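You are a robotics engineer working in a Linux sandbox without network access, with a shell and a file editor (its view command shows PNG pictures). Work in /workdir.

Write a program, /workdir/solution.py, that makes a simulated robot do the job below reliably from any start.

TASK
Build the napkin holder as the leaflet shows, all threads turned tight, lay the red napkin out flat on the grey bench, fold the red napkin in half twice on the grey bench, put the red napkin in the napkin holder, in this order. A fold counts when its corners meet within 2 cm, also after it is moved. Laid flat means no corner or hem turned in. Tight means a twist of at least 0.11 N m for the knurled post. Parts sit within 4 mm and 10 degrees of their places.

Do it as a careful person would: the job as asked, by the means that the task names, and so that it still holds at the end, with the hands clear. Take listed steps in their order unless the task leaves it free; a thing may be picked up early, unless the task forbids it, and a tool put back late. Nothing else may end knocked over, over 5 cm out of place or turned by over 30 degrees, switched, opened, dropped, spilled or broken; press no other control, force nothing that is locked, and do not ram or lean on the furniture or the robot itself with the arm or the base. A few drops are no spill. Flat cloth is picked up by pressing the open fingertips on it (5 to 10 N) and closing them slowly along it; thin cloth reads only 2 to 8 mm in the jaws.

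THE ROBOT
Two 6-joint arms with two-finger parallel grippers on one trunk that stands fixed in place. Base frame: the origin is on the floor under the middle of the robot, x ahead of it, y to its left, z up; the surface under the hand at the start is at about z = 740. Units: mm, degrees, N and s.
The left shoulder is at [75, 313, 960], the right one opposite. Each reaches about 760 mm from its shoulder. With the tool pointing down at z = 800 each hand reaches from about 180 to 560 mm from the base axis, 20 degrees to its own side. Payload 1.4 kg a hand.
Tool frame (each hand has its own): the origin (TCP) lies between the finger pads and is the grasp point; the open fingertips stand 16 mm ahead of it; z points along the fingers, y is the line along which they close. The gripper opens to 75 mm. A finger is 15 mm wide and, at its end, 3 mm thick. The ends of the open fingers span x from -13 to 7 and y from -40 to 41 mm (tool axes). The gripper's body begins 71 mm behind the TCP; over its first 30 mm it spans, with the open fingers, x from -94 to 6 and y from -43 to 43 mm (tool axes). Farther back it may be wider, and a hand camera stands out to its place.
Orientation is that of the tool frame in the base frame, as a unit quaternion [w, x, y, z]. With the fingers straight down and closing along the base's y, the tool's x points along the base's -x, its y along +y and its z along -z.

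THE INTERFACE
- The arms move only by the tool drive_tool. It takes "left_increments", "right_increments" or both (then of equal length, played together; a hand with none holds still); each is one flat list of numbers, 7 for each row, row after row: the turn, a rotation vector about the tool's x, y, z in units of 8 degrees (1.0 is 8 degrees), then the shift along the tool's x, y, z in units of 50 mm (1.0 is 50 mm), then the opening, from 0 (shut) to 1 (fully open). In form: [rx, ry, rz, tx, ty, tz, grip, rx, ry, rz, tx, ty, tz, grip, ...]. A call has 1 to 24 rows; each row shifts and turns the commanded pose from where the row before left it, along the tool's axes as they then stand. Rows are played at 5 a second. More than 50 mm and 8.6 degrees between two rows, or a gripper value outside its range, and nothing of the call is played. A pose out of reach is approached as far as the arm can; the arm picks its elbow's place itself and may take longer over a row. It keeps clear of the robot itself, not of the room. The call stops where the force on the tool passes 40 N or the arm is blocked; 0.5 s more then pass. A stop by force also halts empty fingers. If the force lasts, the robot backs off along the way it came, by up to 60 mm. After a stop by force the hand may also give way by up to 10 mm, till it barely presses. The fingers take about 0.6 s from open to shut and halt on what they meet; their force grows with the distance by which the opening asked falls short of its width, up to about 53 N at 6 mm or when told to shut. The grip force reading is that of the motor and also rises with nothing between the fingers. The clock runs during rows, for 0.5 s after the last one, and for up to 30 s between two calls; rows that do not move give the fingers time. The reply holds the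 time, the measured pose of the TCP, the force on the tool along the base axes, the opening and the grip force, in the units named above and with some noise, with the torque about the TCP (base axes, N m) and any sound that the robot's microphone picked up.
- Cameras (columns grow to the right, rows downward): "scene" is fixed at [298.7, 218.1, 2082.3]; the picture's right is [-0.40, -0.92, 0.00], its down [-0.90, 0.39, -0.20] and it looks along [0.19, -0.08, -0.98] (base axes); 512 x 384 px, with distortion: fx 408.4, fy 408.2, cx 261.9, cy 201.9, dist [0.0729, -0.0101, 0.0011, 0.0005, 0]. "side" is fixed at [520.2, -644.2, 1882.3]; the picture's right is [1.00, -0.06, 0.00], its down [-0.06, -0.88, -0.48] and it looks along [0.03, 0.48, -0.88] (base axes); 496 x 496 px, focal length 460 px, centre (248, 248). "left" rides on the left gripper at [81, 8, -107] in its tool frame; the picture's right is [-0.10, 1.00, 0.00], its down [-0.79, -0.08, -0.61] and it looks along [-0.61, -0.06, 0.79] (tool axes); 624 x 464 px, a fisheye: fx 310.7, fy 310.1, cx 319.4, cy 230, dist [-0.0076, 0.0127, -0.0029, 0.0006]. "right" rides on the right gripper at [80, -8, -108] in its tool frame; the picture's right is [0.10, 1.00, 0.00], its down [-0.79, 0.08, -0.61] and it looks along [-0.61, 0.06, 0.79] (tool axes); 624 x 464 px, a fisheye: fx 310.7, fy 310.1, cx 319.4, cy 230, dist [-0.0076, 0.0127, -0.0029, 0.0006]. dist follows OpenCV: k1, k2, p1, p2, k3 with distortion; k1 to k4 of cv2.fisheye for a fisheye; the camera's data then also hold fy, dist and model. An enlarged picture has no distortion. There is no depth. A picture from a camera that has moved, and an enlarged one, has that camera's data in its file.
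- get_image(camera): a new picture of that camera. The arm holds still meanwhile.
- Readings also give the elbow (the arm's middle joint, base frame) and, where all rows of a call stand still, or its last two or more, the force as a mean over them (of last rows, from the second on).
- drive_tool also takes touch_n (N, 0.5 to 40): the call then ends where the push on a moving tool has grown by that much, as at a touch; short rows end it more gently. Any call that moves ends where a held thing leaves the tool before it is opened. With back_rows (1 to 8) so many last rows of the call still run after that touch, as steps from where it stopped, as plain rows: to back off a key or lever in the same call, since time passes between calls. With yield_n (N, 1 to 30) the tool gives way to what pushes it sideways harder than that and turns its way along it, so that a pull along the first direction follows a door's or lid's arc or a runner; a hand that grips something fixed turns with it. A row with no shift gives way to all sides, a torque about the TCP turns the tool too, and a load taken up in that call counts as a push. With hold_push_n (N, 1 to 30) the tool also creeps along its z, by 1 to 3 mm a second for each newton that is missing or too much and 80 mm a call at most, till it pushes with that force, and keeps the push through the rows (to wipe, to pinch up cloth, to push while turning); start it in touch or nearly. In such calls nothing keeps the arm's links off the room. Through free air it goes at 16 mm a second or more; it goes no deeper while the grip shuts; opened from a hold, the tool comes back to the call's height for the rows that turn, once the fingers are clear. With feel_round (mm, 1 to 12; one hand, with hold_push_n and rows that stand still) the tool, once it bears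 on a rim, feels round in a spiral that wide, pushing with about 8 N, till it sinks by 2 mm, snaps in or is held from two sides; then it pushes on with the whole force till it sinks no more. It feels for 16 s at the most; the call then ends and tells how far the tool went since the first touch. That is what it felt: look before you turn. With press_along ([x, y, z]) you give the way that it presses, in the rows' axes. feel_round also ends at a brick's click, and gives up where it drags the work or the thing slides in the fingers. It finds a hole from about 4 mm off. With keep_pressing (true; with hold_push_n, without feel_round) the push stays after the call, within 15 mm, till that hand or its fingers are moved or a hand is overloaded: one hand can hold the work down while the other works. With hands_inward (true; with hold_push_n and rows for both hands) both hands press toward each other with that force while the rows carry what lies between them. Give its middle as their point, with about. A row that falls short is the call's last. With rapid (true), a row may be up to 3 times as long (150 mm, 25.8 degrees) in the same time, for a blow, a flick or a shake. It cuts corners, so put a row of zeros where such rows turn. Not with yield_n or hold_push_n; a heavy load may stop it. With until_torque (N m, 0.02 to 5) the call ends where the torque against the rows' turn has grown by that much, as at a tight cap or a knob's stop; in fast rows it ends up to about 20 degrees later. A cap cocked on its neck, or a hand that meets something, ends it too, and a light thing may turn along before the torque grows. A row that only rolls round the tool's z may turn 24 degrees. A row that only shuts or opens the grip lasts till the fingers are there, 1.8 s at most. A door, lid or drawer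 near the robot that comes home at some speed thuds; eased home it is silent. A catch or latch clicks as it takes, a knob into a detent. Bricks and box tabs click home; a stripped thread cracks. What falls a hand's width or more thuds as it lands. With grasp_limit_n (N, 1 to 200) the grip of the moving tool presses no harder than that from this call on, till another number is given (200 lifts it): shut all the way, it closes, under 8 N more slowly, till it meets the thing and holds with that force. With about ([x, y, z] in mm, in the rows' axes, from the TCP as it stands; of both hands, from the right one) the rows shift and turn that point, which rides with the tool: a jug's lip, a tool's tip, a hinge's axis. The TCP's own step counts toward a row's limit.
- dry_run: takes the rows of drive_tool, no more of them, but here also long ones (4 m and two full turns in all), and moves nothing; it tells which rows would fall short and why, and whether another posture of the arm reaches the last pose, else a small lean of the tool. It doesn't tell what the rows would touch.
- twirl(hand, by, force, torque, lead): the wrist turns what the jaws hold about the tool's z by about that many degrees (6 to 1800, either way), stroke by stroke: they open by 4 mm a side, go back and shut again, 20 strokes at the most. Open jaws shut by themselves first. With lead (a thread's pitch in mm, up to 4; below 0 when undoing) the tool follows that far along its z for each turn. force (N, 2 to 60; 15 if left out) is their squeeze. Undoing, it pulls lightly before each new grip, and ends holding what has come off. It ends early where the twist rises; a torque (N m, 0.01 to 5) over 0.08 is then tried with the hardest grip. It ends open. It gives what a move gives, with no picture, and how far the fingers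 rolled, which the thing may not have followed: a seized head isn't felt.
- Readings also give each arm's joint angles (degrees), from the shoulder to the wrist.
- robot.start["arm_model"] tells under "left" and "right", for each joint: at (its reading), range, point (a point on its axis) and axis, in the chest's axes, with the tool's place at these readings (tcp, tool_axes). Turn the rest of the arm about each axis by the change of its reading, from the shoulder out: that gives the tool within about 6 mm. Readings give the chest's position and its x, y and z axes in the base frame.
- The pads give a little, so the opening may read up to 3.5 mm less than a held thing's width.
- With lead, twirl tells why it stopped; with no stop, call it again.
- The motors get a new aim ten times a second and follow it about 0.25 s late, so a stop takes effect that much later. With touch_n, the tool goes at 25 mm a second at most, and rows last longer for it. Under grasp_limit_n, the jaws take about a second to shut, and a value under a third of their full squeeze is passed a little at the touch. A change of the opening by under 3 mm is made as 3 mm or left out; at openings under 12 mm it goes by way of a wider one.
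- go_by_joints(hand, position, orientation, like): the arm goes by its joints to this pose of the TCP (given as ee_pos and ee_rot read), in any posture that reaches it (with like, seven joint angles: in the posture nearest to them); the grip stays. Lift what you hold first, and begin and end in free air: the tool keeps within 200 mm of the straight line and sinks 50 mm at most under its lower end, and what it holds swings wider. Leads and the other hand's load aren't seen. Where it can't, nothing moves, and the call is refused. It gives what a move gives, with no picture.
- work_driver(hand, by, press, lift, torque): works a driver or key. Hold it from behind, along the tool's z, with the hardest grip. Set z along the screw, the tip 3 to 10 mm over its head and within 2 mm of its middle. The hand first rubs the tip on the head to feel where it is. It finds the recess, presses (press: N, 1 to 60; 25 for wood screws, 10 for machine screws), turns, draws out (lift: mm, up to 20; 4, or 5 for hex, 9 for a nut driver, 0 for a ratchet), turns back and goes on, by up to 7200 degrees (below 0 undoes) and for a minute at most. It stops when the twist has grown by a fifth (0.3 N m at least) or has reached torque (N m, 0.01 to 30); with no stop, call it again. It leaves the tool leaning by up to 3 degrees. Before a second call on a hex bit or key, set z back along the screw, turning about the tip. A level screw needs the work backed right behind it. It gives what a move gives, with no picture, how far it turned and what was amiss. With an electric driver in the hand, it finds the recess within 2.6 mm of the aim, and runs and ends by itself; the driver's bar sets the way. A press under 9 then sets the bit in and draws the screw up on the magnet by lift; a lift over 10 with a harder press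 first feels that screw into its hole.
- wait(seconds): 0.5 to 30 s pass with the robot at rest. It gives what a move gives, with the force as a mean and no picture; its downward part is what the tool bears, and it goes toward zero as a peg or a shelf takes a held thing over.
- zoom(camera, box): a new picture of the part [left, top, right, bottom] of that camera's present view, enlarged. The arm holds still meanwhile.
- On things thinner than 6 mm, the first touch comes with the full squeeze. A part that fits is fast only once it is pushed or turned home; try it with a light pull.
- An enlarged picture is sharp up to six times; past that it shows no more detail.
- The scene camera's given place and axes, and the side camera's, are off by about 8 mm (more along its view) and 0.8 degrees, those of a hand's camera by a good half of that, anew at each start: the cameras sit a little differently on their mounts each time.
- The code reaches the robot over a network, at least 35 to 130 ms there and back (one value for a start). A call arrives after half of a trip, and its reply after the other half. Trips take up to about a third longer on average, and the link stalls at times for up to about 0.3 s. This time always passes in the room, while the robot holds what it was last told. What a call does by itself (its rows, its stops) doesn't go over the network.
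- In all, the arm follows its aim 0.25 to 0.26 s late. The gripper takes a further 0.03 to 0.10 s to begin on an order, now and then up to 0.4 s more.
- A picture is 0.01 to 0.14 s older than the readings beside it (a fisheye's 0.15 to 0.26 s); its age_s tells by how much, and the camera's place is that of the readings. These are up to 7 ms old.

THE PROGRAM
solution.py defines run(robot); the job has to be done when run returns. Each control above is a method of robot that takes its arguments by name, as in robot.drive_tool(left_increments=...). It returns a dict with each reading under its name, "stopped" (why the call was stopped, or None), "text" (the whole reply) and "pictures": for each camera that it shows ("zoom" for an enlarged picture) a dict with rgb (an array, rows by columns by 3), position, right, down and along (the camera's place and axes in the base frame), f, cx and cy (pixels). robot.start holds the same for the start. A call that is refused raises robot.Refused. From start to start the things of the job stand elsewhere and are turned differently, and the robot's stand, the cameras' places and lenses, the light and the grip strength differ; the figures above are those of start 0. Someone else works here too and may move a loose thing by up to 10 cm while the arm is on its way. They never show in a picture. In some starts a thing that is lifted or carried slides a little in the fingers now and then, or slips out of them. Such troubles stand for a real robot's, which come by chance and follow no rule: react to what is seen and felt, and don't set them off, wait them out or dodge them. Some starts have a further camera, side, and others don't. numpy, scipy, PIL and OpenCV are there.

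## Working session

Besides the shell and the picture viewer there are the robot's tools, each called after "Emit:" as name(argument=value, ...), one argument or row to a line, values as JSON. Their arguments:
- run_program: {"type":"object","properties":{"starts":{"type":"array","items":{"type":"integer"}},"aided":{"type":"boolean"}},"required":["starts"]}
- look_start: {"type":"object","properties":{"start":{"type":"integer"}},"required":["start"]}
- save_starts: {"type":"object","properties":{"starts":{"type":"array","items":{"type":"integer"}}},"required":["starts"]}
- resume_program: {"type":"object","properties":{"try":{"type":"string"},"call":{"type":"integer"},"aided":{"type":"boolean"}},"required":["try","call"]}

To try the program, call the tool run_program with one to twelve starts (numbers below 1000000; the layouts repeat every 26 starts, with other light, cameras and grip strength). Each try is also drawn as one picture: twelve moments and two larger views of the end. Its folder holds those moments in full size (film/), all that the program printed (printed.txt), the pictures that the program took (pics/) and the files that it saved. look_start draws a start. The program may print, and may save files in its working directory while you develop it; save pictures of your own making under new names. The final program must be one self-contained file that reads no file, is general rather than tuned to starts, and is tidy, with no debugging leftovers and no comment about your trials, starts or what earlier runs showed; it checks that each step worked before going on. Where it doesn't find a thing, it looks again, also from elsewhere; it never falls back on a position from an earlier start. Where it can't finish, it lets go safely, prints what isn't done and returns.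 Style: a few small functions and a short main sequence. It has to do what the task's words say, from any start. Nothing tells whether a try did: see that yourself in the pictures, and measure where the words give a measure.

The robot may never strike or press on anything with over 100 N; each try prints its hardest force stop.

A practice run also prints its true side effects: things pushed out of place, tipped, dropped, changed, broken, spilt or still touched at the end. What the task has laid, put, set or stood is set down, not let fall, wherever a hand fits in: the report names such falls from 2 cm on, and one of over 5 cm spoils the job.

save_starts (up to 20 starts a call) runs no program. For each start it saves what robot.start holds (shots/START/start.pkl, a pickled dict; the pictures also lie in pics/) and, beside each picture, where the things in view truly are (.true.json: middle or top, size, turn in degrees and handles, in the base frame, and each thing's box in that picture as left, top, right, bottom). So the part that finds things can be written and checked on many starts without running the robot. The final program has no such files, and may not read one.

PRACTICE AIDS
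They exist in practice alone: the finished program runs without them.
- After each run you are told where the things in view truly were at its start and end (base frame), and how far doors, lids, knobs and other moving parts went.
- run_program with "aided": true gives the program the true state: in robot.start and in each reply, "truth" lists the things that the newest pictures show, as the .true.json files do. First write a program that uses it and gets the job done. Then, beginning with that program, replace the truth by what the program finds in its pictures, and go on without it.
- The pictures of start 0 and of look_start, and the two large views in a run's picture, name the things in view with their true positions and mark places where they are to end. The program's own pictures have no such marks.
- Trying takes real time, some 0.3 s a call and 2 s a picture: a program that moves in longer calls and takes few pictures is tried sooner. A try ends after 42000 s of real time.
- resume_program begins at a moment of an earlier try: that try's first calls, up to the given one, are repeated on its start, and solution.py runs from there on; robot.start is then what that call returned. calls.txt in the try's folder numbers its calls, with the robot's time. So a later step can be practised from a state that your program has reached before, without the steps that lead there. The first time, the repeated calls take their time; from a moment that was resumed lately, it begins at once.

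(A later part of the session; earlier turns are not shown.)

View /workdir/runs/175_start1005/film.png

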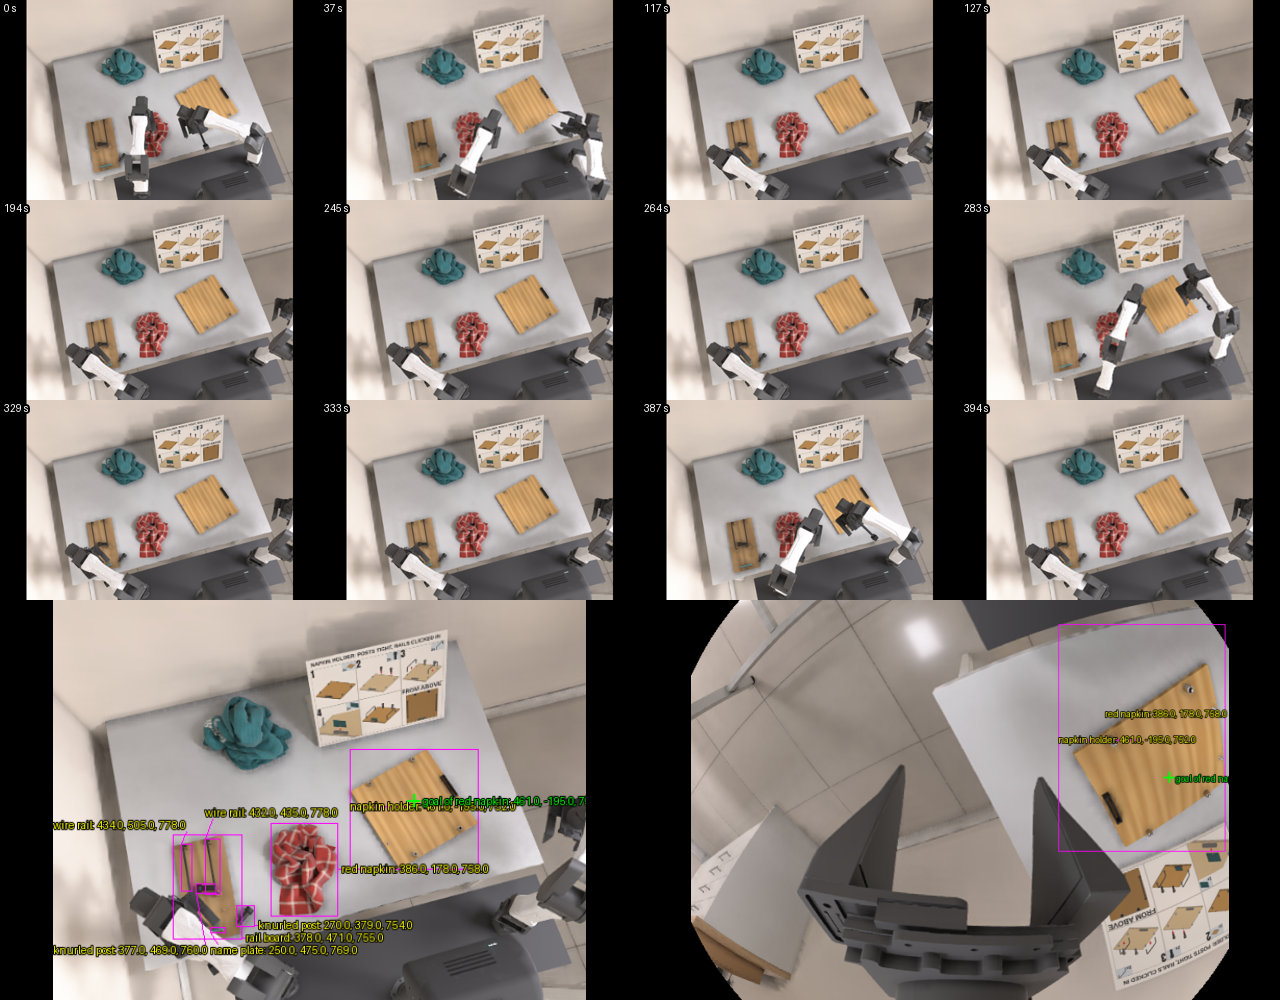

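View /workdir/runs/175_start1000/film.png

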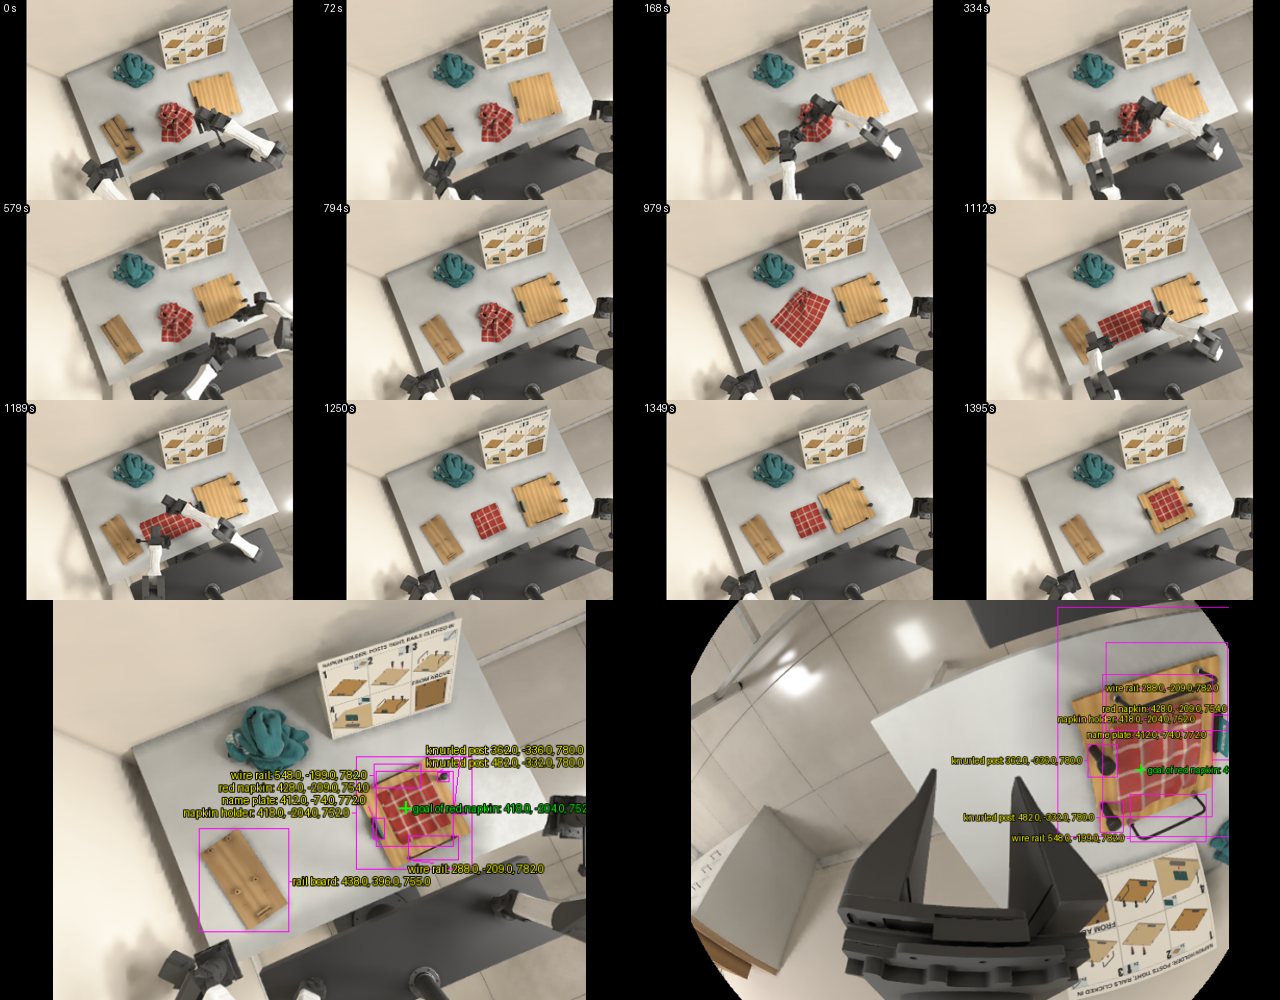

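```bash
cd /workdir && cat src/e_parts.py
```

```text
# ---------------------------------------------------------------- the parts

def grips_along(place, width, spins=(0,), leans=(0,), depth=4.0):
    """(Tool pose, width, depth) of grips across a rod or edge that runs along the place's y, `depth` ahead of the TCP."""
    return [(place @ turn(Y, spin) @ turn(X, lean) @ turn(Z, yaw) @ DOWN @ shift(z=-depth), width, depth)
            for spin in spins for lean in leans for yaw in (90, -90)]


class Kind:
    """A sort of part. Its frame has its foot at the origin and z up as it stands in the holder."""

    def __init__(self, name, solids, hulls, grips, last_grips, turns, rests, mouth):
        self.name, self.solids, self.hulls, self.rests, self.mouth = name, solids, hulls, rests, mouth
        self.look, self.points = solids[0].look, np.concatenate([s.points for s in solids])
        self.middle = (self.points.min(0) + self.points.max(0)) / 2
        self.balls = np.array([[*carry(centre, p), max(radius, 3)] for centre, half, radius in hulls
                               for p in box(*(np.linspace(-h, h, int(h / 6) + 1 + (h > 3)) * (h > 3) for h in half))])
        grips = last_grips + [(grip, width, depth) for grip, width, depth in grips if ball_gap(
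            place_balls(grip, hand_balls(width)), self.balls + np.outer(self.balls[:, 3] > width / 2 + 2, (0, 0, 0, 4))) > -1.5]
        self.grips, self.widths, self.depths = (np.array(column) for column in zip(*grips))
        self.last = len(last_grips)
        self.turns = np.array([turn(Z, a) for a in turns])


def post_kind():
    solids = [Solid(rod((0, 0, 0), (0, 0, 42), 7.8), "dark"), Solid(rod((0, 0, 42), (0, 0, 55.8), 12.3), "dark")]
    hulls = [(shift(z=24), (0, 0, 16), 8), (shift(z=49), (0, 0, 0), 13)]
    spins = range(0, 360, 15)
    grips = [g for z, depth in ((10, 9), (18, 9), (26, 9), (13, 13), (24, 13))
             for g in grips_along(shift(z=z) @ turn(X, 90), 15.6, range(0, 360, 10), (0, 15, -15, 30, -30, 45, -45), depth)]
    grips += grips_along(shift(z=48) @ turn(X, 90), 24.8, spins, (0, -20, 20, -40), 10)
    last = [(shift(z=52) @ turn(Z, a) @ DOWN, 24.8, 0) for a in spins]
    rests = [shift(z=13) @ turn(Y, 85) @ shift(z=-28), shift(z=2), shift(z=58) @ turn(Y, 180)]
    return Kind("post", solids, hulls, grips, last, spins, rests, STUD_TOP - HOLDER_TOP)


def rail_wire():
    bend = np.radians(np.linspace(0, 90, 5))
    half = np.r_[[[0, SOCKET_Y, 0]], np.c_[0 * bend, SOCKET_Y - 14 + 14 * np.cos(bend), 42 + 14 * np.sin(bend)]]
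    return np.r_[half, half[::-1] * [1, -1, 1]]


WIRE = rail_wire()


def rail_kind():
    solids = [Solid(rod(a, b, 2.9, 10), "dark") for a, b in zip(WIRE, WIRE[1:])]
    hulls = [(shift(z=56), (0, 76, 0), 3)] + [(shift(y=y, z=27), (0, 0, 24), 3) for y in (-SOCKET_Y, SOCKET_Y)]
    grips = [g for y in (-52, 52) for g in grips_along(shift(y=y, z=56), 6, (0, 20, -20, 40, -40), (0, 20, -20, 35, -35, 50, -50))]
    grips += [g for y in (-52, 52, -62, 62, -26, 26, 0) for g in grips_along(shift(y=y, z=56), 6, (90, -90, 70, -70, 110, -110), (0, 20, -20, 35, -35), 13)]
    last = grips_along(shift(z=56), 6, (0, 7, -7, 14, -14), (0, 15, -15, 30, -30, 42, -42))
    rests = [shift(z=3) @ turn(Y, 90) @ shift(z=-28)]
    return Kind("rail", solids, hulls, grips, last, (0, 180), rests, SOCKET_TOP - HOLDER_TOP)


def plate_kind():
    solids = [Solid((box((-1, 1), (-34, 34), (1, 39))[:, None] + unit(box(*[(-1, 0, 1)] * 3))).reshape(-1, 3), "teal")]
    hulls = [(shift(z=20), (0, 33, 18), 2)]
    grips = [g for s in (1, -1) for g in grips_along(shift(y=25 * s, z=32), 4, (0,), np.array((0, 15, 30, 45, 60, 75)) * -s, 10)]
    grips += [g for y in (-24, 24) for g in grips_along(shift(y=y, z=20), 40, (90, -90), (0, 15, -15, 30, -30), 14)]
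    last = [g for y in (0, 8, -8, 18, -18) for g in grips_along(shift(y=y, z=30), 4, (0,), (0, 15, -15, 30, -30, 45, -45), 6)]
    rests = [shift(z=2) @ turn(Y, 90) @ shift(z=-20)]
    return Kind("name plate", solids, hulls, grips, last, (0, 180), rests, SLOT_TOP - HOLDER_TOP)


POST, RAIL, PLATE = post_kind(), rail_kind(), plate_kind()


class Part:
    """One part: where it is, its seat in the holder's frame, and its stand, if it has one, in the board's."""

    def __init__(self, kind, seat, stand=None):
        self.kind, self.seat, self.stand, self.balls = kind, seat, stand, kind.balls
        self.pose, self.fast, self.on_board, self.misses = None, False, stand is not None, np.zeros(len(kind.grips))

    def blocks(self):
        return [Block(self.pose @ centre, half, radius) for centre, half, radius in self.kind.hulls]

    def missed(self, number):
        """Note that a grip, and those at the same spot, did not work."""
        self.misses += norm(self.kind.grips[:, :3, 3] - at(self.kind.grips[number])) < 7

    @property
    def middle(self):
        return carry(self.pose, self.kind.middle)


def list_parts(room):
    """The parts in the leaflet's order; rails and plate stand in their places on the board."""
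    posts = [Part(POST, shift(x, STUD_Y, HOLDER_TOP)) for x in (-STUD_X, STUD_X)]
    rails = [Part(RAIL, shift(s * SOCKET_X, 0, HOLDER_TOP), shift(35 * s, 59, BOARD_TOP)) for s in (1, -1)]
    plate = Part(PLATE, shift(0, SLOT_Y, HOLDER_TOP) @ turn(Z, 90), shift(0, -128, BOARD_TOP) @ turn(Z, 90))
    room.parts = posts + rails + [plate]
    place_board(room, room.board)


# ---------------------------------------------------------------- finding the parts and what else is on the bench

def shaded(plan, view, balls):
    """The cells of a plan that balls hide from the camera."""
    mask, camera = np.zeros(plan.seen.shape, np.uint8), at(view.pose)
    for ball in balls[balls[:, 2] < camera[2] - 30]:
        scale = (plan.points[0, 0, 2] - camera[2]) / (ball[2] - camera[2])
        row, column = plan.cells(camera + (ball[:3] - camera) * scale)
        cv2.circle(mask, (int(column), int(row)), int((ball[3] * 1.15 + 3) * scale / plan.cell), 1, -1)
    return mask > 0


def bench_plan(room, view, z, cell):
    """A plan of the bench top, in which what the arms hide counts as unseen."""
    corners = carry(room.bench, box(*np.outer(BENCH_SIZE / 2, (-1, 1)), (0,)))
    shown = view.on_level(box((0, view.size[0] - 1), (0, view.size[1] - 1), (0,))[:, :2], z) if view.hand is None else corners
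    plan = Plan(view, z, np.maximum(corners.min(0), shown.min(0)), np.minimum(corners.max(0), shown.max(0)), cell)
    arms = np.concatenate([arm_balls(hand, hand.pose) for hand in room.rig.hands if hand is not view.hand])
    plan.seen &= within(plan.points, room.bench, BENCH_SIZE / 2 - 4) & ~shaded(plan, view, arms)
    return plan


def disc(radius):
    return cv2.getStructuringElement(cv2.MORPH_ELLIPSE, (2 * int(radius) + 1,) * 2)


def heap_blocks(plan, mask, height):
    """Boxes round the large patches of a mask."""
    mask = cv2.morphologyEx(cv2.morphologyEx(np.uint8(mask), cv2.MORPH_CLOSE, disc(16 / plan.cell)), cv2.MORPH_OPEN, disc(20 / plan.cell))
    blocks = []
    for contour in cv2.findContours(mask, cv2.RETR_EXTERNAL, cv2.CHAIN_APPROX_SIMPLE)[0]:
        if cv2.contourArea(contour) * plan.cell ** 2 > 6000:
            middle, size, angle = cv2.minAreaRect(np.float32(plan.place(contour[:, 0, ::-1])))
            blocks.append(Block(flat_pose(*middle, angle), (*(np.array(size) / 2 - 25), height - 30), 30))
    return blocks


def find_clutter(room):
    """Note the napkin's heap and whatever else stands on the bench as obstacles. After mishaps the fingers may brush the heap."""
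    plan = bench_plan(room, room.rig.overview(), BENCH_Z, 5.0)
    room.grey = np.median(plan.logs[plan.seen], 0)
    red, yellow, light = bench_colours(plan, room.bench)
    rough = ndimage.maximum_filter(light, 3) - ndimage.minimum_filter(light, 3)
    free = ndimage.binary_erosion(plan.seen, iterations=4) & ~within(plan.points, room.holder, HOLDER_HALF + 15)
    free &= ~within(plan.points, room.board, BOARD_HALF + 15)
    napkin, teal = free & (red > 0.3) & (red > 1.8 * yellow), free & (red < -0.2)
    others = free & ((np.hypot(red, yellow) > 0.2) | (rough > 0.22)) & ~ndimage.binary_dilation(napkin | teal, iterations=5)
    room.heap = heap_blocks(plan, napkin, 34 if room.mishaps < 2 else 0)
    room.clutter = heap_blocks(plan, teal, 90) + heap_blocks(plan, others, 280)


def template(kind, lying, ray, cell):
    """Weights that are positive on a part's outline as seen along a ray, and negative just round it."""
    span = int((np.ptp(kind.points, axis=0).max() / 2 + 30) / cell)
    mask = np.zeros((2 * span + 1,) * 2, np.uint8)
    for solid in kind.solids:
        points = carry(lying, solid.points)
        flat = points[:, :2] - np.outer(points[:, 2] - 10, ray[:2] / ray[2])
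        cv2.fillConvexPoly(mask, cv2.convexHull(np.int32(16 * (flat[:, ::-1] / cell + span))), 1, shift=4)
    band = cv2.dilate(mask, disc(7 / cell)) - mask
    return np.float32(mask / mask.sum() - band / band.sum())


def likeness(room, plan, look):
    """For each cell of a plan, from 0 to 1, how much it looks like a teal or a dark grey thing."""
    logs = plan.logs - room.grey
    red, yellow, light = logs[..., 0] - logs[..., 1], logs[..., 1] - logs[..., 2], logs.mean(-1)
    if look == "teal":
        return np.clip(-red / 0.25, 0, 1)
    shade = np.clip(cv2.morphologyEx(light, cv2.MORPH_CLOSE, disc(20 / plan.cell)), -0.5, 0)
    dark = np.clip(2 * shade - 3 * light - 1.05, 0, 1) * np.clip(2.2 - 8 * np.hypot(red, yellow), 0, 1)
    return cv2.morphologyEx(np.float32(dark), cv2.MORPH_CLOSE, disc(3 / plan.cell))


def spots(room, part, view):
    """The likeliest poses of a part that lies loose in a picture, and how well each fits."""
    kind, plan = part.kind, bench_plan(room, view, BENCH_Z + 12, 1.5)
    known = [place_balls(p.pose, p.balls) for p in room.parts if p is not part and p.pose is not None and p.kind.look == kind.look]
    known.append(place_balls(room.holder, np.c_[SLOT_MARK, np.full(len(SLOT_MARK), 10)]))
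    known += [place_balls(view.tool, hand_balls(view.width))] if view.hand else []
    score = np.float32(np.where(shaded(plan, view, np.concatenate(known)), 0.3, likeness(room, plan, kind.look)) * plan.seen)
    ways = [(turn(Z, yaw) @ rest, 0.7 if i else 1) for i, rest in enumerate(kind.rests) for yaw in range(0, 1 if i else 360, 6)]
    ray = unit(plan.points[plan.seen].mean(0) - at(view.pose))
    best, which = np.zeros(score.shape), np.zeros(score.shape, int)
    for i, (lying, weight) in enumerate(ways):
        fits = weight * cv2.filter2D(score, -1, template(kind, lying, ray, plan.cell), borderType=cv2.BORDER_CONSTANT)
        best, which = np.maximum(best, fits), np.where(fits > best, i, which)
    found = []
    for cell in sorted(map(tuple, np.argwhere((best == ndimage.maximum_filter(best, 21)) & (best > 0.3))), key=lambda cell: -best[cell])[:3]:
        guess = flat_pose(*plan.place(cell), 0) @ ways[which[cell]][0]
        rise = carry(bedded(room, kind, guess), kind.middle)[2] - carry(guess, kind.middle)[2]
        found.append((best[cell], bedded(room, kind, moved(guess, rise * ray / ray[2]))))
    return found


def bedded(room, kind, where):
    """The pose near a given one in which a loose part rests on the bench and the boards."""
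    skin = np.concatenate([np.linspace(*np.split(s.points, 2), 12) for s in kind.solids]).reshape(-1, 3)
    middle, axis = carry(where, kind.middle), np.cross(where[:3, 2], Z)
    best = (np.inf, None)
    for angle in range(-24, 25) if norm(axis) > 0.5 else [0]:
        tilted = pose(middle) @ turn(axis, angle) @ pose(-middle) @ where
        points = carry(tilted, skin)
        floor = BENCH_Z + BOARD_TOP * within(points, room.board, BOARD_HALF) + HOLDER_TOP * within(points, room.holder, HOLDER_HALF)
        lift = (floor - points[:, 2]).max()
        if lift < best[0]:
            best = (lift, moved(tilted, lift * Z))
    return best[1]


def screens(room, view, camera, but, error):
    """What may hide a part from a camera: the boards' fittings, the other parts and the hands. The other hand shares the error of the part's pose."""
    out = [([room.holder], HOLDER[1:]), ([room.board], BOARD[1:])] + own_hand(view, camera)
    out += [([*error, hand.pose], gripper(hand.width)) for hand in room.rig.hands if view.hand and hand is not view.hand]
    out += [([p.pose], p.kind.solids) for p in room.parts if p is not but and p.pose is not None]
    far = norm(but.middle - at(view.pose)) + 20
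    return [(chain, [s for s in solids if norm(carry(resolve(chain), s.points) - at(view.pose)).min() < far]) for chain, solids in out]


def outskirts(part, margin):
    return carry(part.pose, part.kind.points + margin * np.sign(part.kind.points - part.kind.middle))


def enlarge(room, view, part, margin):
    return room.rig.zoom(view, outskirts(part, margin), 104 if view.hand else 86)


def match(room, part, near, mm, degrees, axes=np.eye(4)):
    """How well a picture shows a part near its pose, which is doubtful by so much along and about the axes; and the pose that fits best."""
    middle, chance = pose(part.middle, axes), np.random.default_rng(0)
    guess, camera = Unknown(middle, mm, degrees), [near.tool, near.hand.mount] if near.hand else [near.pose]
    sight = Sight(near, camera, [guess, inv(middle) @ part.pose], part.kind.solids, screens(room, near, camera, part, [guess, inv(middle)]))
    reach = 2 * np.max(mm) * near.focal[0] / norm(part.middle - at(near.pose))
    whole = len(Sight(near, camera, [part.pose], part.kind.solids).contour(4.0)[0])
    best, likeliest = (0.0, part.pose), sight.best_shift(guess, chance.normal(0, (1.2, 1.2, 1.2, 0, 0, 0), (500, 6)))
    for attempt in range(8):
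        guess.step = likeliest if attempt == 2 else chance.normal(0, 0.6 * (attempt > 2), 6)
        share = fit([sight], [guess], np.geomspace(np.clip(reach / (3 if attempt else 1), 6, 90), 2, 10))
        share *= min(1, sight.expected / max(40, 0.2 * whole))
        if share > best[0]:
            best = (share, resolve(sight.body))
        if best[0] > 0.8 or (attempt > 1 and best[0] < 0.3):
            break
    trace(sight, f"{part.kind.name} {best[0]:.2f} a{attempt}")
    return best


def measure(room, part, view, mm, degrees, axes=np.eye(4), least=0.62):
    """Correct a part's pose from a picture; tells whether it was seen."""
    share, found = match(room, part, enlarge(room, view, part, 2 * np.max(mm) + 3), mm, degrees, axes)
    if share > least:
        part.pose = found
        print("      ", truth_of(room, part))
    return share > least


def sight_board(room, view):
    """How well a hand's camera shows the parts board about where it lay, and the pose that fits best."""
    camera, board = [view.tool, view.hand.mount], Unknown(room.board, (9, 9, 4), (1.5, 1.5, 2.5))
    sight = Sight(view, camera, [board], BOARD, own_hand(view, camera) + [([board, p.stand], p.kind.solids) for p in room.parts if p.on_board])
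    share = fit([sight], [board], WIDE_SEARCH)
    trace(sight, f"board {share:.2f}")
    return share, board.value


def darkest_rail(view, choices):
    """Of some poses of a rail, each with a handicap, the one in which its wire best covers the thin dark lines of a picture."""
    light = np.log(cv2.GaussianBlur(view.rgb.astype(np.float32), (0, 0), 1).mean(-1) + 20)
    backdrop, hand = cv2.morphologyEx(light, cv2.MORPH_CLOSE, disc(17)), np.zeros(light.shape, np.uint8)
    thin = np.clip(2 * (backdrop - light), 0, 1) - 0.5
    if view.hand:
        for solid in gripper(view.width):
            cv2.fillConvexPoly(hand, cv2.convexHull(np.int32(view.project(carry(view.tool, solid.points)))), 1)
        thin *= np.clip(2 * (backdrop - np.median(light[hand > 0])) - 0.7, 0, 1) * (hand == 0)
    wire = np.concatenate([np.linspace(a, b, int(norm(b - a)), endpoint=False) for a, b in zip(WIRE, WIRE[1:])])

    def merit(choice):
        cells = view.project(carry(choice[0], wire))
        cells = cells[view.inside(cells)]
        column, row = cells[np.unique(cells // 7 @ (1, 1000), return_index=True)[1]].round().astype(int).T
        return thin[row, column].sum() - choice[1]

    return max(choices, key=merit)[0]


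def pivoted(room, rail):
    """The likeliest pose of a rail that has only one foot in its stands."""
    place = room.board @ rail.stand
    view = room.rig.zoom(room.rig.overview(), carry(place, box((-130, 130), (-100, 100), (0, 60))))
    return darkest_rail(view, [(place @ shift(y=end) @ turn(Z, by) @ shift(y=-end), 0) for end in (SOCKET_Y, -SOCKET_Y) for by in range(-60, 61)])


def right_way_up(view, plate):
    """Of the two poses that fit a name plate's outline, the one with the pale lettering in its upper half."""
    lettering = box((0,), np.linspace(-24, 24, 25), np.linspace(23, 30, 6))
    return min((plate, plate @ shift(z=40) @ turn(X, 180)), key=lambda t: sample(tone(view, "teal"), view.project(carry(t, lettering))[None]).mean())


def spot(room, part, view, whole):
    """Look for a loose part in a picture, which is all or a piece of the whole; tells whether it was seen."""
    last, best = part.pose, (1.1, None)
    for likely, part.pose in spots(room, part, view):
        near = enlarge(room, whole, part, 13)
        share, found = match(room, part, near, (*[2 + min(room.mishaps, 3)] * 2, 2), (5, 5, 6))
        found = found if share > 0.62 else part.pose
        found = right_way_up(near, found) if part.kind is PLATE else found
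        best = max(best, (likely + share, bedded(room, part.kind, found)), key=lambda option: option[0])
        if best[0] > 1.3:
            break
    part.pose = last if best[1] is None else best[1]
    return best[1] is not None


def search(room, part):
    """Find a loose part: first round where it was, then all over the bench, last with the hands' cameras."""
    rig, last = room.rig, room.board if part.pose is None else part.pose
    park(room, *rig.hands)
    places = [room.board @ part.stand, room.holder @ part.seat] if part.stand is not None else []
    for place in places + ([pivoted(room, part)] if part.kind is RAIL else []):
        part.pose, part.on_board = place, place is not places[1]
        if measure(room, part, rig.overview(), (4, 4, 1), (2, 2, 3), least=0.3 if part.kind is PLATE else 0.62):
            part.pose, part.stand = place, inv(room.board) @ place if part.on_board else part.stand
            return
    part.pose, part.on_board = None, False
    for by_hand, centre in itertools.product((False, True), [at(last), *carry(room.bench, box((-200, 160), (380, 0, -380), (0,)))]):
        if by_hand:
            view = whole = look_at(room, rig.left if centre[1] > 0 else rig.right, centre * [1, 1, 0] + BENCH_Z * Z, 330)
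        else:
            whole = rig.overview()
            view = rig.zoom(whole, centre * [1, 1, 0] + box((-250, 250), (-250, 250), (BENCH_Z,)))
        if spot(room, part, view, whole):
            return
    part.pose = last
    raise Mishap(f"a {part.kind.name} is nowhere to be seen")


def place_holder(room, seen):
    room.holder = flat_pose(*at(seen)[:2], heading(seen[:3, 0]))
    for part in room.parts:
        if part.fast:
            part.pose = room.holder @ part.seat


def place_board(room, board):
    room.board = board
    for part in room.parts:
        if part.on_board:
            part.pose = board @ part.stand


def relocate_boards(room):
    holder, board = find_boards(room)
    if np.any(np.array(apart(holder, room.holder)) > (8, 2)):
        place_holder(room, holder)
    if np.any(np.array(apart(board, room.board)) > (8, 2.5)):
        place_board(room, board)


def relocate(room):
    """Look anew at the whole bench, where things may have been moved."""
    relocate_boards(room)
    park(room, *room.rig.hands)
    find_clutter(room)
```

```bash
cd /workdir && timeout 20 ./py - <<'EOF'
from PIL import Image, ImageDraw
import glob,os
def sheet(fs,labels,w,h,cols,out):
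    S=Image.new('RGB',(cols*w,-(-len(fs)//cols)*h))
    for i,(f,l) in enumerate(zip(fs,labels)):
        im=Image.open(f).convert('RGB'); im.thumbnail((w,h)); ImageDraw.Draw(im).text((2,2),l,fill='yellow'); S.paste(im,(i%cols*w,i//cols*h))
    S.save(out)
fs=[f for f in sorted(glob.glob('runs/175_start1005/pics/*.png')) if 80<int(os.path.basename(f)[:3]) and 'scene' not in f][:35]
sheet(fs,[os.path.basename(f) for f in fs],230,200,7,'/tmp/s1005.png')
ss=range(1000,1012)
sheet([sorted(glob.glob(f'runs/175_start{s}/film/*.png'))[-1] for s in ss],[str(s) for s in ss],440,330,4,'/tmp/ends.png')
EOF
grep -n "^def park" -A16 solution.py; grep -n "^def rest_pose" -A8 solution.py;  grep -n "^def look_at" -A24 solution.py
```

```text
846:def park_pose(room, hand):
847-    """A pose far to the hand's own side, clear of the walls."""
848-    for y, yaw in ((470, 30), (470, 0), (445, 0), (420, 0), (395, 0), (370, 0)):
849-        tool = shift(200, y * hand.side, 980) @ turn(Z, yaw * hand.side) @ DOWN
850-        balls = place_balls(tool, hand_balls(JAW_SPAN))
851-        if min((wall.distance(balls[:, :3]) - balls[:, 3]).min() for wall in room.fixtures()) > 20:
852-            break
853-    return tool
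854-
855-
856:def park(room, *hands):
857-    """Move hands out of the scene camera's way; one that is hemmed in lets the other go first."""
858-    hands = [hand for hand in hands if apart(hand.aim, park_pose(room, hand))[0] > 15]
859-    hemmed = len(hands) == 2 and not route(room, hands[0], park_pose(room, hands[0]), 12)
860-    for hand in hands[::-1] if hemmed else hands:
861-        travel(room, hand, park_pose(room, hand))
862-
863-
864-def attitudes(tilts=(0, 15, 30, 45), step=15):
865-    """Tool orientations that lean from straight down by the given angles."""
866-    leans = [np.eye(4)] * (0 in tilts) + [turn(turn(Z, a)[:3, 0], t) for t in tilts if t for a in range(0, 360, 30)]
867-    return np.array([lean @ turn(Z, yaw) @ DOWN for lean in leans for yaw in range(0, 360, step)])
868-
869-
870-ATTITUDES = attitudes((0, 15, 30, 45, 60, 75))
871-
872-
842:def rest_pose(hand):
843-    return shift(290, 340 * hand.side, 960) @ DOWN
844-
845-
846-def park_pose(room, hand):
847-    """A pose far to the hand's own side, clear of the walls."""
848-    for y, yaw in ((470, 30), (470, 0), (445, 0), (420, 0), (395, 0), (370, 0)):
849-        tool = shift(200, y * hand.side, 980) @ turn(Z, yaw * hand.side) @ DOWN
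850-        balls = place_balls(tool, hand_balls(JAW_SPAN))
886:def look_at(room, hand, point, distance, along=-Z, lowest=850.0):
887-    """Move a hand's camera so that it sees the point along about the given direction."""
888-    for stretch in (1.0, 1.3, 1.7, 2.3):
889-        tools = lookouts(room, hand, point, [distance * stretch], lowest)
890-        if len(tools):
891-            effort = np.abs(hand.joints(tools) - hand.joints(hand.aim)).sum(1)
892-            travel(room, hand, tools[np.argmax(gaze_of(hand, tools, point) @ unit(along) - effort / 1500)])
893-            return hand.picture()
894-    raise Mishap(f"the {hand.name} hand cannot look at {point.round()}")
895-
896-
897-# ---------------------------------------------------------------- finding the bench and boards, and calibrating
898-
899-WIDE_SEARCH, NEAR_SEARCH = (50, 35, 25, 18, 12, 8, 5, 3, 2), (16, 11, 8, 5, 3, 2)
900-
901-
902-class Plan:
903-    """A picture redrawn as seen from straight above, for one height."""
904-
905-    def __init__(self, view, z, low, high, cell):
906-        self.low, self.cell = np.array(low[:2], float), cell
907-        self.points = np.dstack(np.meshgrid(np.arange(low[0], high[0], cell), np.arange(low[1], high[1], cell), [z], indexing="ij"))
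908-        pixels = view.project(self.points)
909-        self.seen = view.inside(pixels)
910-        self.rgb = sample(view.rgb, pixels)
```

View /tmp/s1005.png

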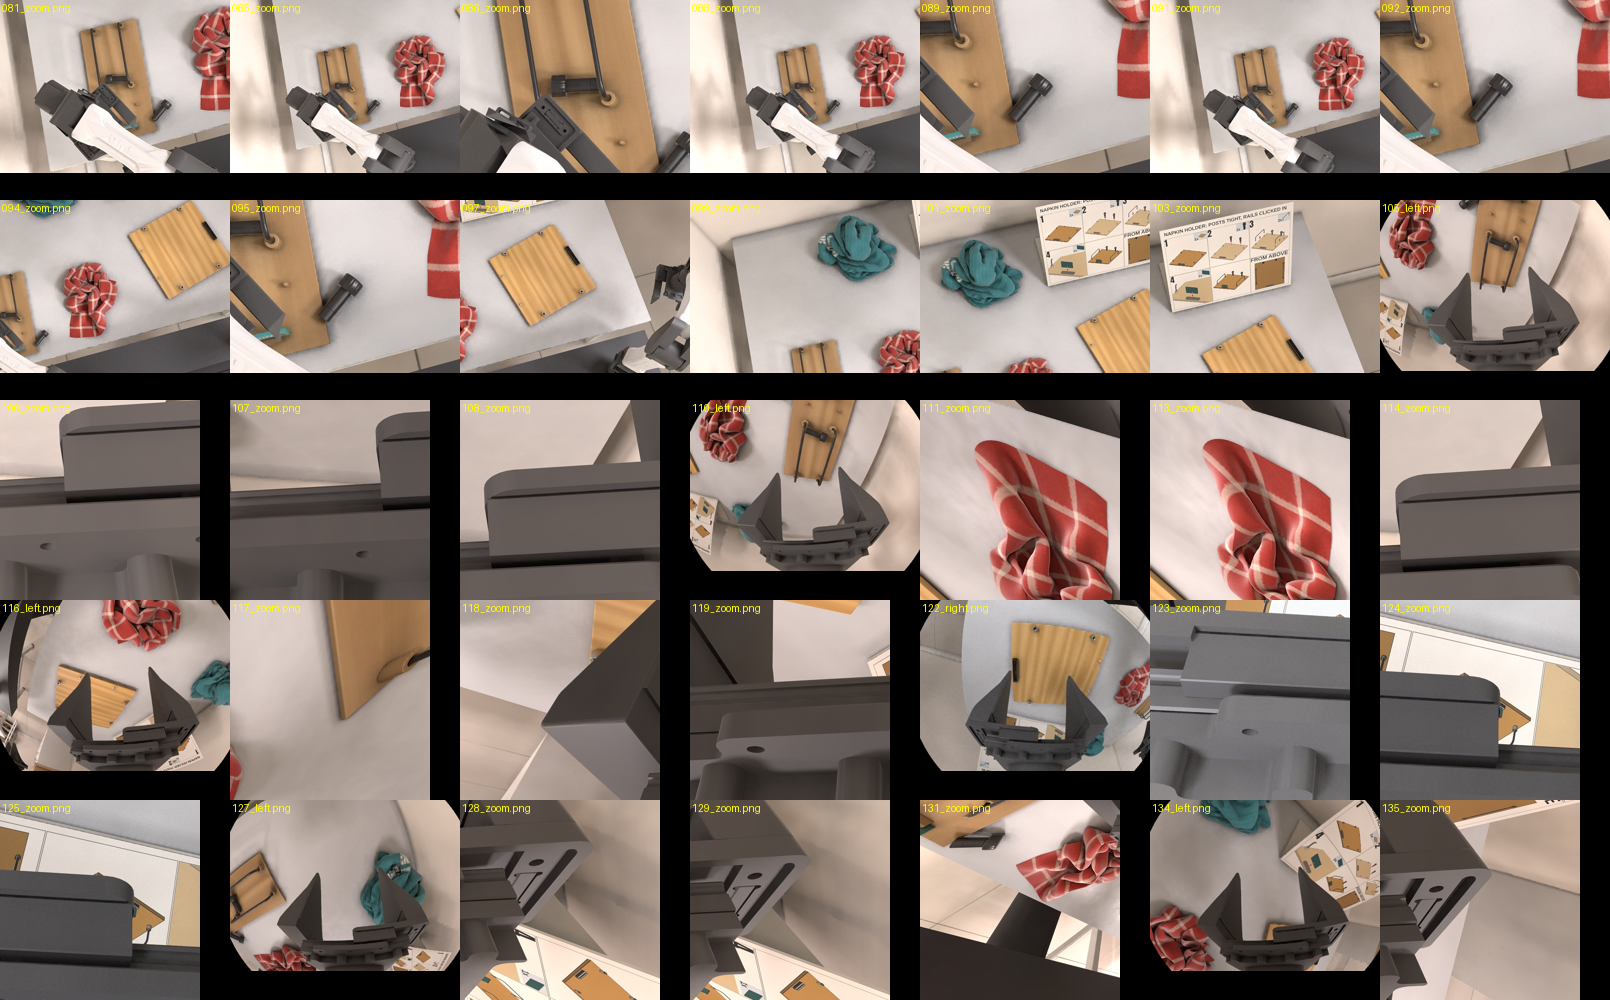

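View /tmp/ends.png

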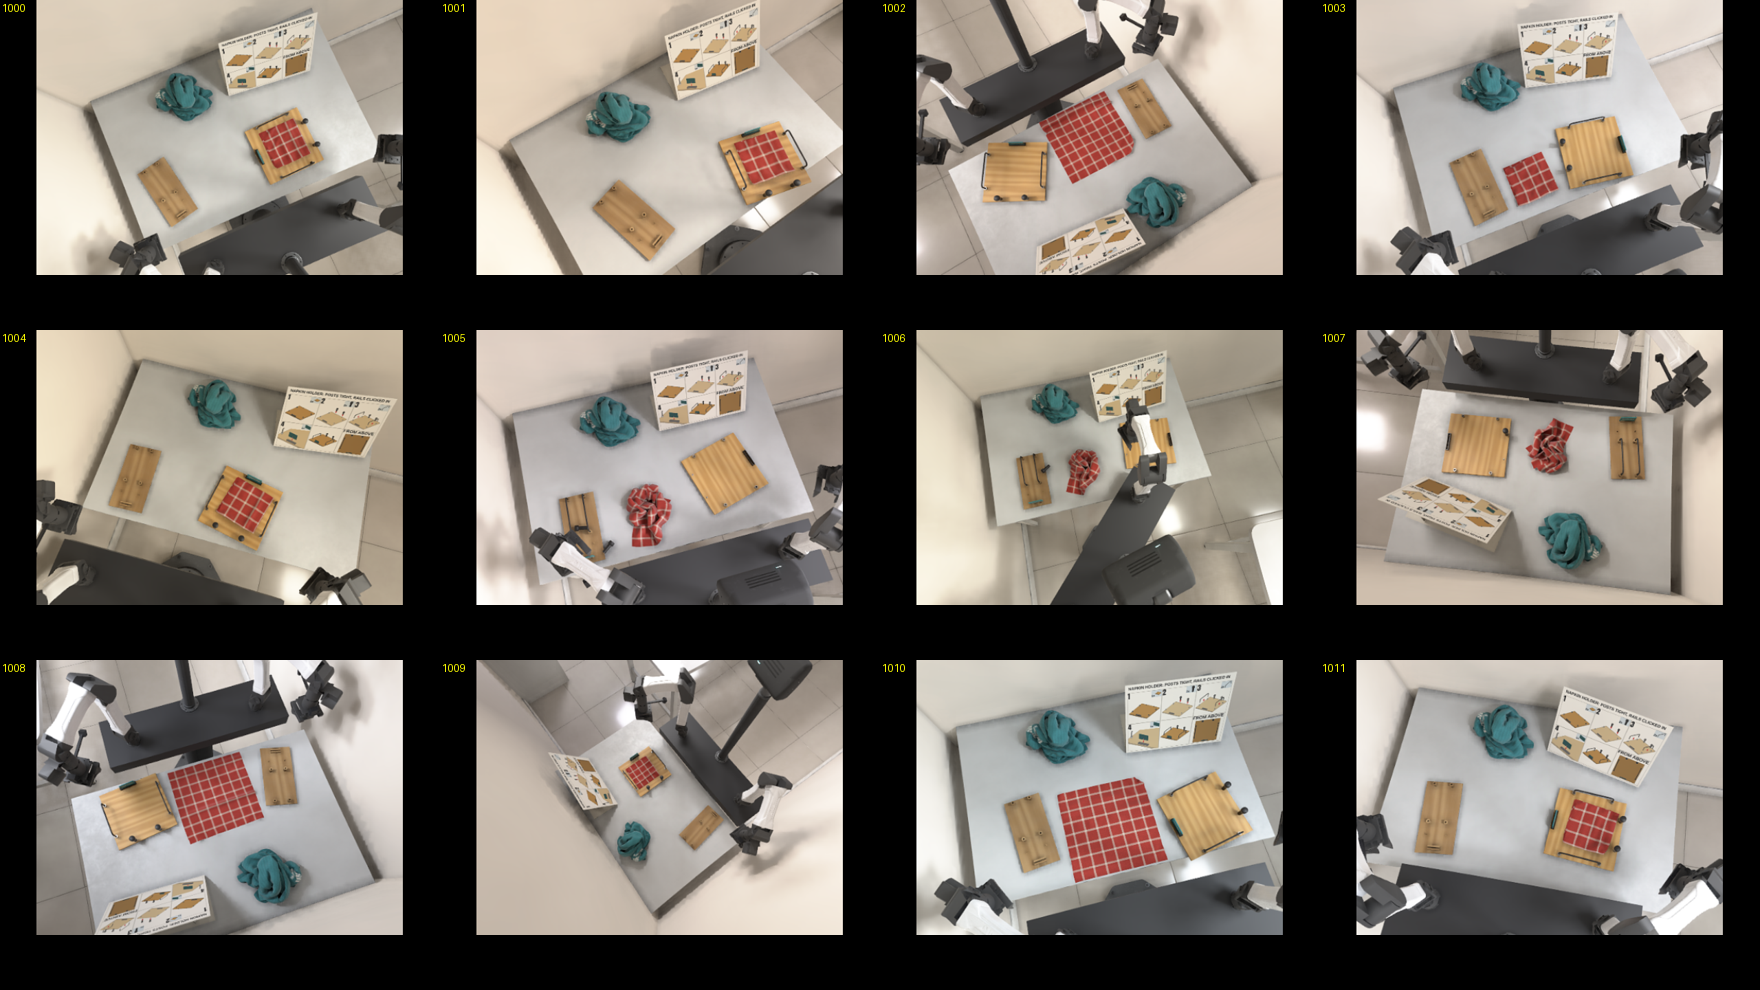

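```bash
cd /workdir && sed -i 's/^PATIENCE = 6900.0 /PATIENCE = 40000.0 /' src/c_plan.py && python3 build.py && diff solution.py solution_175.py; grep -n "^def survey" -A22 solution.py; grep -n "^def find_boards" -A26 solution.py; grep -n "^class View" -A16 solution.py; grep -n "    def zoom" -A16 solution.py; cat runs/175_start1005/pics/089_zoom.json | tr -d ' \n'; echo; cat runs/175_start1005/pics/087_scene.json | tr -d ' \n'; echo; sed -n '76,90p' runs/175_start1005/calls.txt | cut -c1-120; grep -h twirl runs/175_start1000/calls.txt | head -3 | cut -c1-200; grep -n "twirl" -B3 -A8 solution.py | head -40; ls shots | head -3
```

```text
692c692
< PATIENCE = 40000.0  # s of real time, after which no further step is begun
---
> PATIENCE = 6900.0  # s of real time, after which no further step is begun
1077:def survey(room):
1078-    """Find the bench, the holder and the parts board, and calibrate arms and cameras on them."""
1079-    rig = room.rig
1080-    room.bench = find_bench(View(rig.robot.start["pictures"]["scene"]))
1081-    room.holder, room.board = find_boards(room)
1082-    calibration = Calibration(room)
1083-    for hand, own, far in ((rig.right, "holder", "board"), (rig.left, "board", "holder")):
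1084-        views = [look_at(room, hand, at(getattr(room, own)), 380, lowest=900)]
1085-        for opening in (40, JAW_SPAN):
1086-            hand.jaws(opening)
1087-            views.append(hand.picture())
1088-        calibrate_mount(hand, views)
1089-        good = 0
1090-        for name, distances, count in ((own, (300, 400), 6), (far, (450, 560), 2)):
1091-            for tool in varied_lookouts(room, hand, at(getattr(room, name)), distances, count):
1092-                with contextlib.suppress(Failed):
1093-                    travel(room, hand, tool)
1094-                good += calibration.add(hand.picture(), name, WIDE_SEARCH if good < 3 else NEAR_SEARCH)
1095-        require(good >= 3, f"the {hand.name} camera does not show the boards")
1096-        park(room, hand)
1097-    calibration.add_scene()
1098-    find_clutter(room)
1099-
991:def find_boards(room):
992-    """The poses of the holder and the parts board; the arms are moved where they hide them."""
993-    found = []
994-    park(room, *room.rig.hands)
995-    for hands in ((), room.rig.hands):
996-        for hand in hands:
997-            travel(room, hand, shift(240, 130 * hand.side, 990) @ turn(Z, -25 * hand.side) @ DOWN)
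998-        found.append(sight_boards(room))
999-        shares, places = zip(*(max(options, key=lambda option: option[0]) for options in zip(*found)))
1000-        if min(shares) > 0.85:
1001-            break
1002-    return [place if share > 0.6 or before is None else before for share, place, before in zip(shares, places, (room.holder, room.board))]
1003-
1004-
1005-def calibrate_mount(hand, views):
1006-    """Find how the camera sits on the hand from the fingers' outlines."""
1007-    mount = Unknown(hand.mount, 4.0, 0.3)
1008-    if fit([Sight(v, [mount], [], gripper(v.width, "dark")) for v in views], [mount], WIDE_SEARCH[1:]) < 0.5:
1009-        raise Failed(f"the {hand.name} camera does not show the fingers")
1010-    hand.mount = mount.value
1011-
1012-
1013-class Calibration:
1014-    """Joint offsets of both arms, the scene camera's pose and the boards' places, from sightings of the boards."""
1015-
1016-    def __init__(self, room):
1017-        self.room, self.sightings = room, []
184:class View:
185-    """A picture with its camera; the camera's axes are right, down and along."""
186-
187-    def __init__(self, data):
188-        self.rgb = np.ascontiguousarray(data["rgb"])
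189-        axes = np.c_[data["right"], data["down"], data["along"]]
190-        self.pose = pose(data["position"], Rotation.from_matrix(axes).as_matrix())
191-        self.focal = np.array([data["f"], data.get("fy", data["f"])])
192-        self.centre = np.array([data["cx"], data["cy"]]) - 0.5
193-        self.dist = np.asarray(data.get("dist", np.zeros(5)), float)
194-        self.fisheye = data.get("model") == "fisheye"
195-        self.size = np.array(self.rgb.shape[1::-1])
196-        self.tones = {}
197-        self.hand = self.tool = self.width = None
198-
199-    def project(self, points):
200-        return self.pixels(carry(inv(self.pose), points))
672:    def zoom(self, view, points, least=80):
673-        """An enlarged picture of the part of a view that holds the points."""
674-        pixels = np.clip(view.project(points), 0, view.size)
675-        half = np.maximum(np.ptp(pixels, axis=0) / 2 + 6, least / 2 * view.size / view.size.max())
676-        half = np.minimum(half, view.size / 2)
677-        middle = np.clip((pixels.min(0) + pixels.max(0)) / 2, half, view.size - half)
678-        corners = [int(round(v)) for v in np.r_[middle - half, middle + half]]
679-        camera = view.hand.name if view.hand else "scene"
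680-        near = View(self.robot.zoom(camera=camera, box=corners)["pictures"]["zoom"])
681-        near.pose, near.hand, near.tool, near.width = view.pose, view.hand, view.tool, view.width
682-        return near
683-
684-
685-# ---------------------------------------------------------------- the room, and ways through it
686-
687-TRUNK = [Block(shift(0, 0, 822), (148, 420, 22), 21), Block(shift(0, 0, 1000), (0, 0, 600), 45)]
688-TRUNK += [Block(shift(60, y, 900), (0, 0, 80), 68) for y in (-300, 300)]
{"position":[39.6,205.6,2339.9],"right":[-0.2659,-0.964,0.0],"down":[-0.9229,0.2546,-0.2888],"along":[0.2784,-0.0768,-0.9574],"f":3056.4,"cx":704.2,"cy":-378.7,"age_s":0.033}
{"position":[39.6,205.6,2339.9],"right":[-0.2659,-0.964,0.0],"down":[-0.9229,0.2546,-0.2888],"along":[0.2784,-0.0768,-0.9574],"f":514.9,"cx":261.9,"cy":201.9,"fy":514.7,"dist":[0.0729,-0.0101,0.0011,0.0005,0],"model":"radial","age_s":0.024}
76 123.0 s zoom
77 123.5 s get_image
78 123.6 s zoom
79 124.5 s zoom
80 125.0 s get_image
81 125.1 s zoom
82 125.9 s get_image
83 126.0 s zoom
84 126.9 s get_image
85 126.9 s zoom
86 127.9 s get_image
87 127.9 s zoom
88 130.5 s drive_tool
89 130.5 s get_image
90 132.0 s zoom
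0
1
10
```

```bash
cd /workdir && cat > dev/p1005.py <<'EOF'
from lib import *
import lib,json,pickle,types,glob
from PIL import Image
np.set_printoptions(precision=2,suppress=True)
def V(n):
    d=json.load(open(f'/workdir/runs/175_start1005/pics/{n}.json')); d['rgb']=np.array(Image.open(f'/workdir/runs/175_start1005/pics/{n}.png').convert('RGB')); return View(d)
room=Room(types.SimpleNamespace(start=pickle.load(open('/workdir/shots/0/start.pkl','rb'))))
room.bench=find_bench(V('000_scene')); room.board=flat_pose(378,471,-92); room.holder=flat_pose(461,-195,15)
z=V('088_zoom'); b=Unknown(room.board,(20,20,.1),(.1,.1,2)); print('board',fit([Sight(z,[z.pose],[b],BOARD)],[b],WIDE_SEARCH),at(b.value))
P=room.board@inv(b.value)@z.pose
def W(n):
    v=V(n); v.pose=P; return v
room.bench=flat_pose(598,80,heading(room.bench[:,0]))
H=type(room.rig.left); H.pose=property(lambda s:s.fake)
for h in room.rig.hands: h.fake=park_pose(room,h)
room.rig.overview=lambda:W('087_scene'); find_clutter(room); list_parts(room)
a,p=room.parts[:2]; a.pose=spots(room,a,W('085_zoom'))[0][1]; print('first',a.middle)
for away in (0,1):
    if away: room.rig.left.fake=shift(240,130,990)@turn(Z,-25)@DOWN
    for wide,near in (('088_zoom','089_zoom'),('094_zoom','095_zoom')):
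        for l,p.pose in spots(room,p,W(wide))[:3]:
            if norm(p.middle[:2]-(270,379))<30:
                s,f=match(room,p,W(near),(2,2,2),(5,5,6)); print(away,wide,round(l,2),p.middle,round(heading(p.pose[:3,2])),'share',round(s,2),carry(f,p.kind.middle),round(heading(f[:3,2])))
EOF
timeout 40 ./py dev/p1005.py 2>&1 | tail -20
```

```text
board 0.7288135593220338 [363.23 483.52 740.  ]
first [376.62 469.38 759.86]
0 088_zoom 0.62 [269.96 379.99 754.78] -54 share 0.97 [269.9  378.44 754.47] -53
0 094_zoom 0.61 [269.98 381.56 754.78] -60 share 0.93 [269.92 378.52 754.33] -53
1 088_zoom 0.66 [269.96 379.9  754.78] -54 share 0.97 [269.9  378.44 754.47] -53
1 094_zoom 0.68 [268.45 381.55 754.78] -54 share 0.95 [269.83 378.5  754.52] -53
```

```bash
cd /workdir && sed -i '/^for away in/,$d' dev/p1005.py && cat >> dev/p1005.py <<'EOF'
for n in ('081_zoom','085_zoom','086_zoom','088_zoom','089_zoom','091_zoom','092_zoom','094_zoom'):
    v=W(n); print(n,v.on_level(v.size[None]/2,750))
B=room.board
for name,b in (('flip',B@turn(Z,180)),('y-12',moved(B,-12*Y)),('y+12',moved(B,12*Y)),('y-30',moved(B,-30*Y))):
    place_board(room,b)
    for l,p.pose in spots(room,p,W('088_zoom'))[:3]:
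        if norm(p.middle[:2]-(270,379))<30:
            s,f=match(room,p,W('089_zoom'),(2,2,2),(5,5,6)); print(name,round(l,2),p.middle,'share',round(s,2))
EOF
timeout 40 ./py dev/p1005.py 2>&1 | tail -20; grep -n "until_torque\|^TIGHT" -B2 -A6 solution.py | cut -c1-190 | head -50
```

```text
board 0.7288135593220338 [363.23 483.52 740.  ]
first [376.62 469.38 759.86]
081_zoom [[361.64 479.48 750.  ]]
085_zoom [[373.07 461.72 750.  ]]
086_zoom [[378.66 472.43 750.  ]]
088_zoom [[373.07 461.72 750.  ]]
089_zoom [[282.32 368.93 750.  ]]
091_zoom [[381.62 452.19 750.  ]]
092_zoom [[282.32 368.93 750.  ]]
094_zoom [[379.05  76.51 750.  ]]
flip 0.62 [269.96 379.99 754.78] share 0.97
y-12 0.62 [269.76 379.93 755.52] share 0.96
y+12 0.62 [271.02 380.33 750.86] share 0.97
y-30 0.62 [268.68 379.59 759.52] share 0.95
1925-            hand.follow([stroke[3]] * 2)
1926-        else:
1927:            hand.follow(stroke[3:], until_torque=0.2)
1928-        turned += apart(stroke[0], hand.pose)[1]
1929-    release(room, hand)
1930-    if not tight:
1931-        raise Failed("a post does not get tight")
1932-    return True
1933-
```

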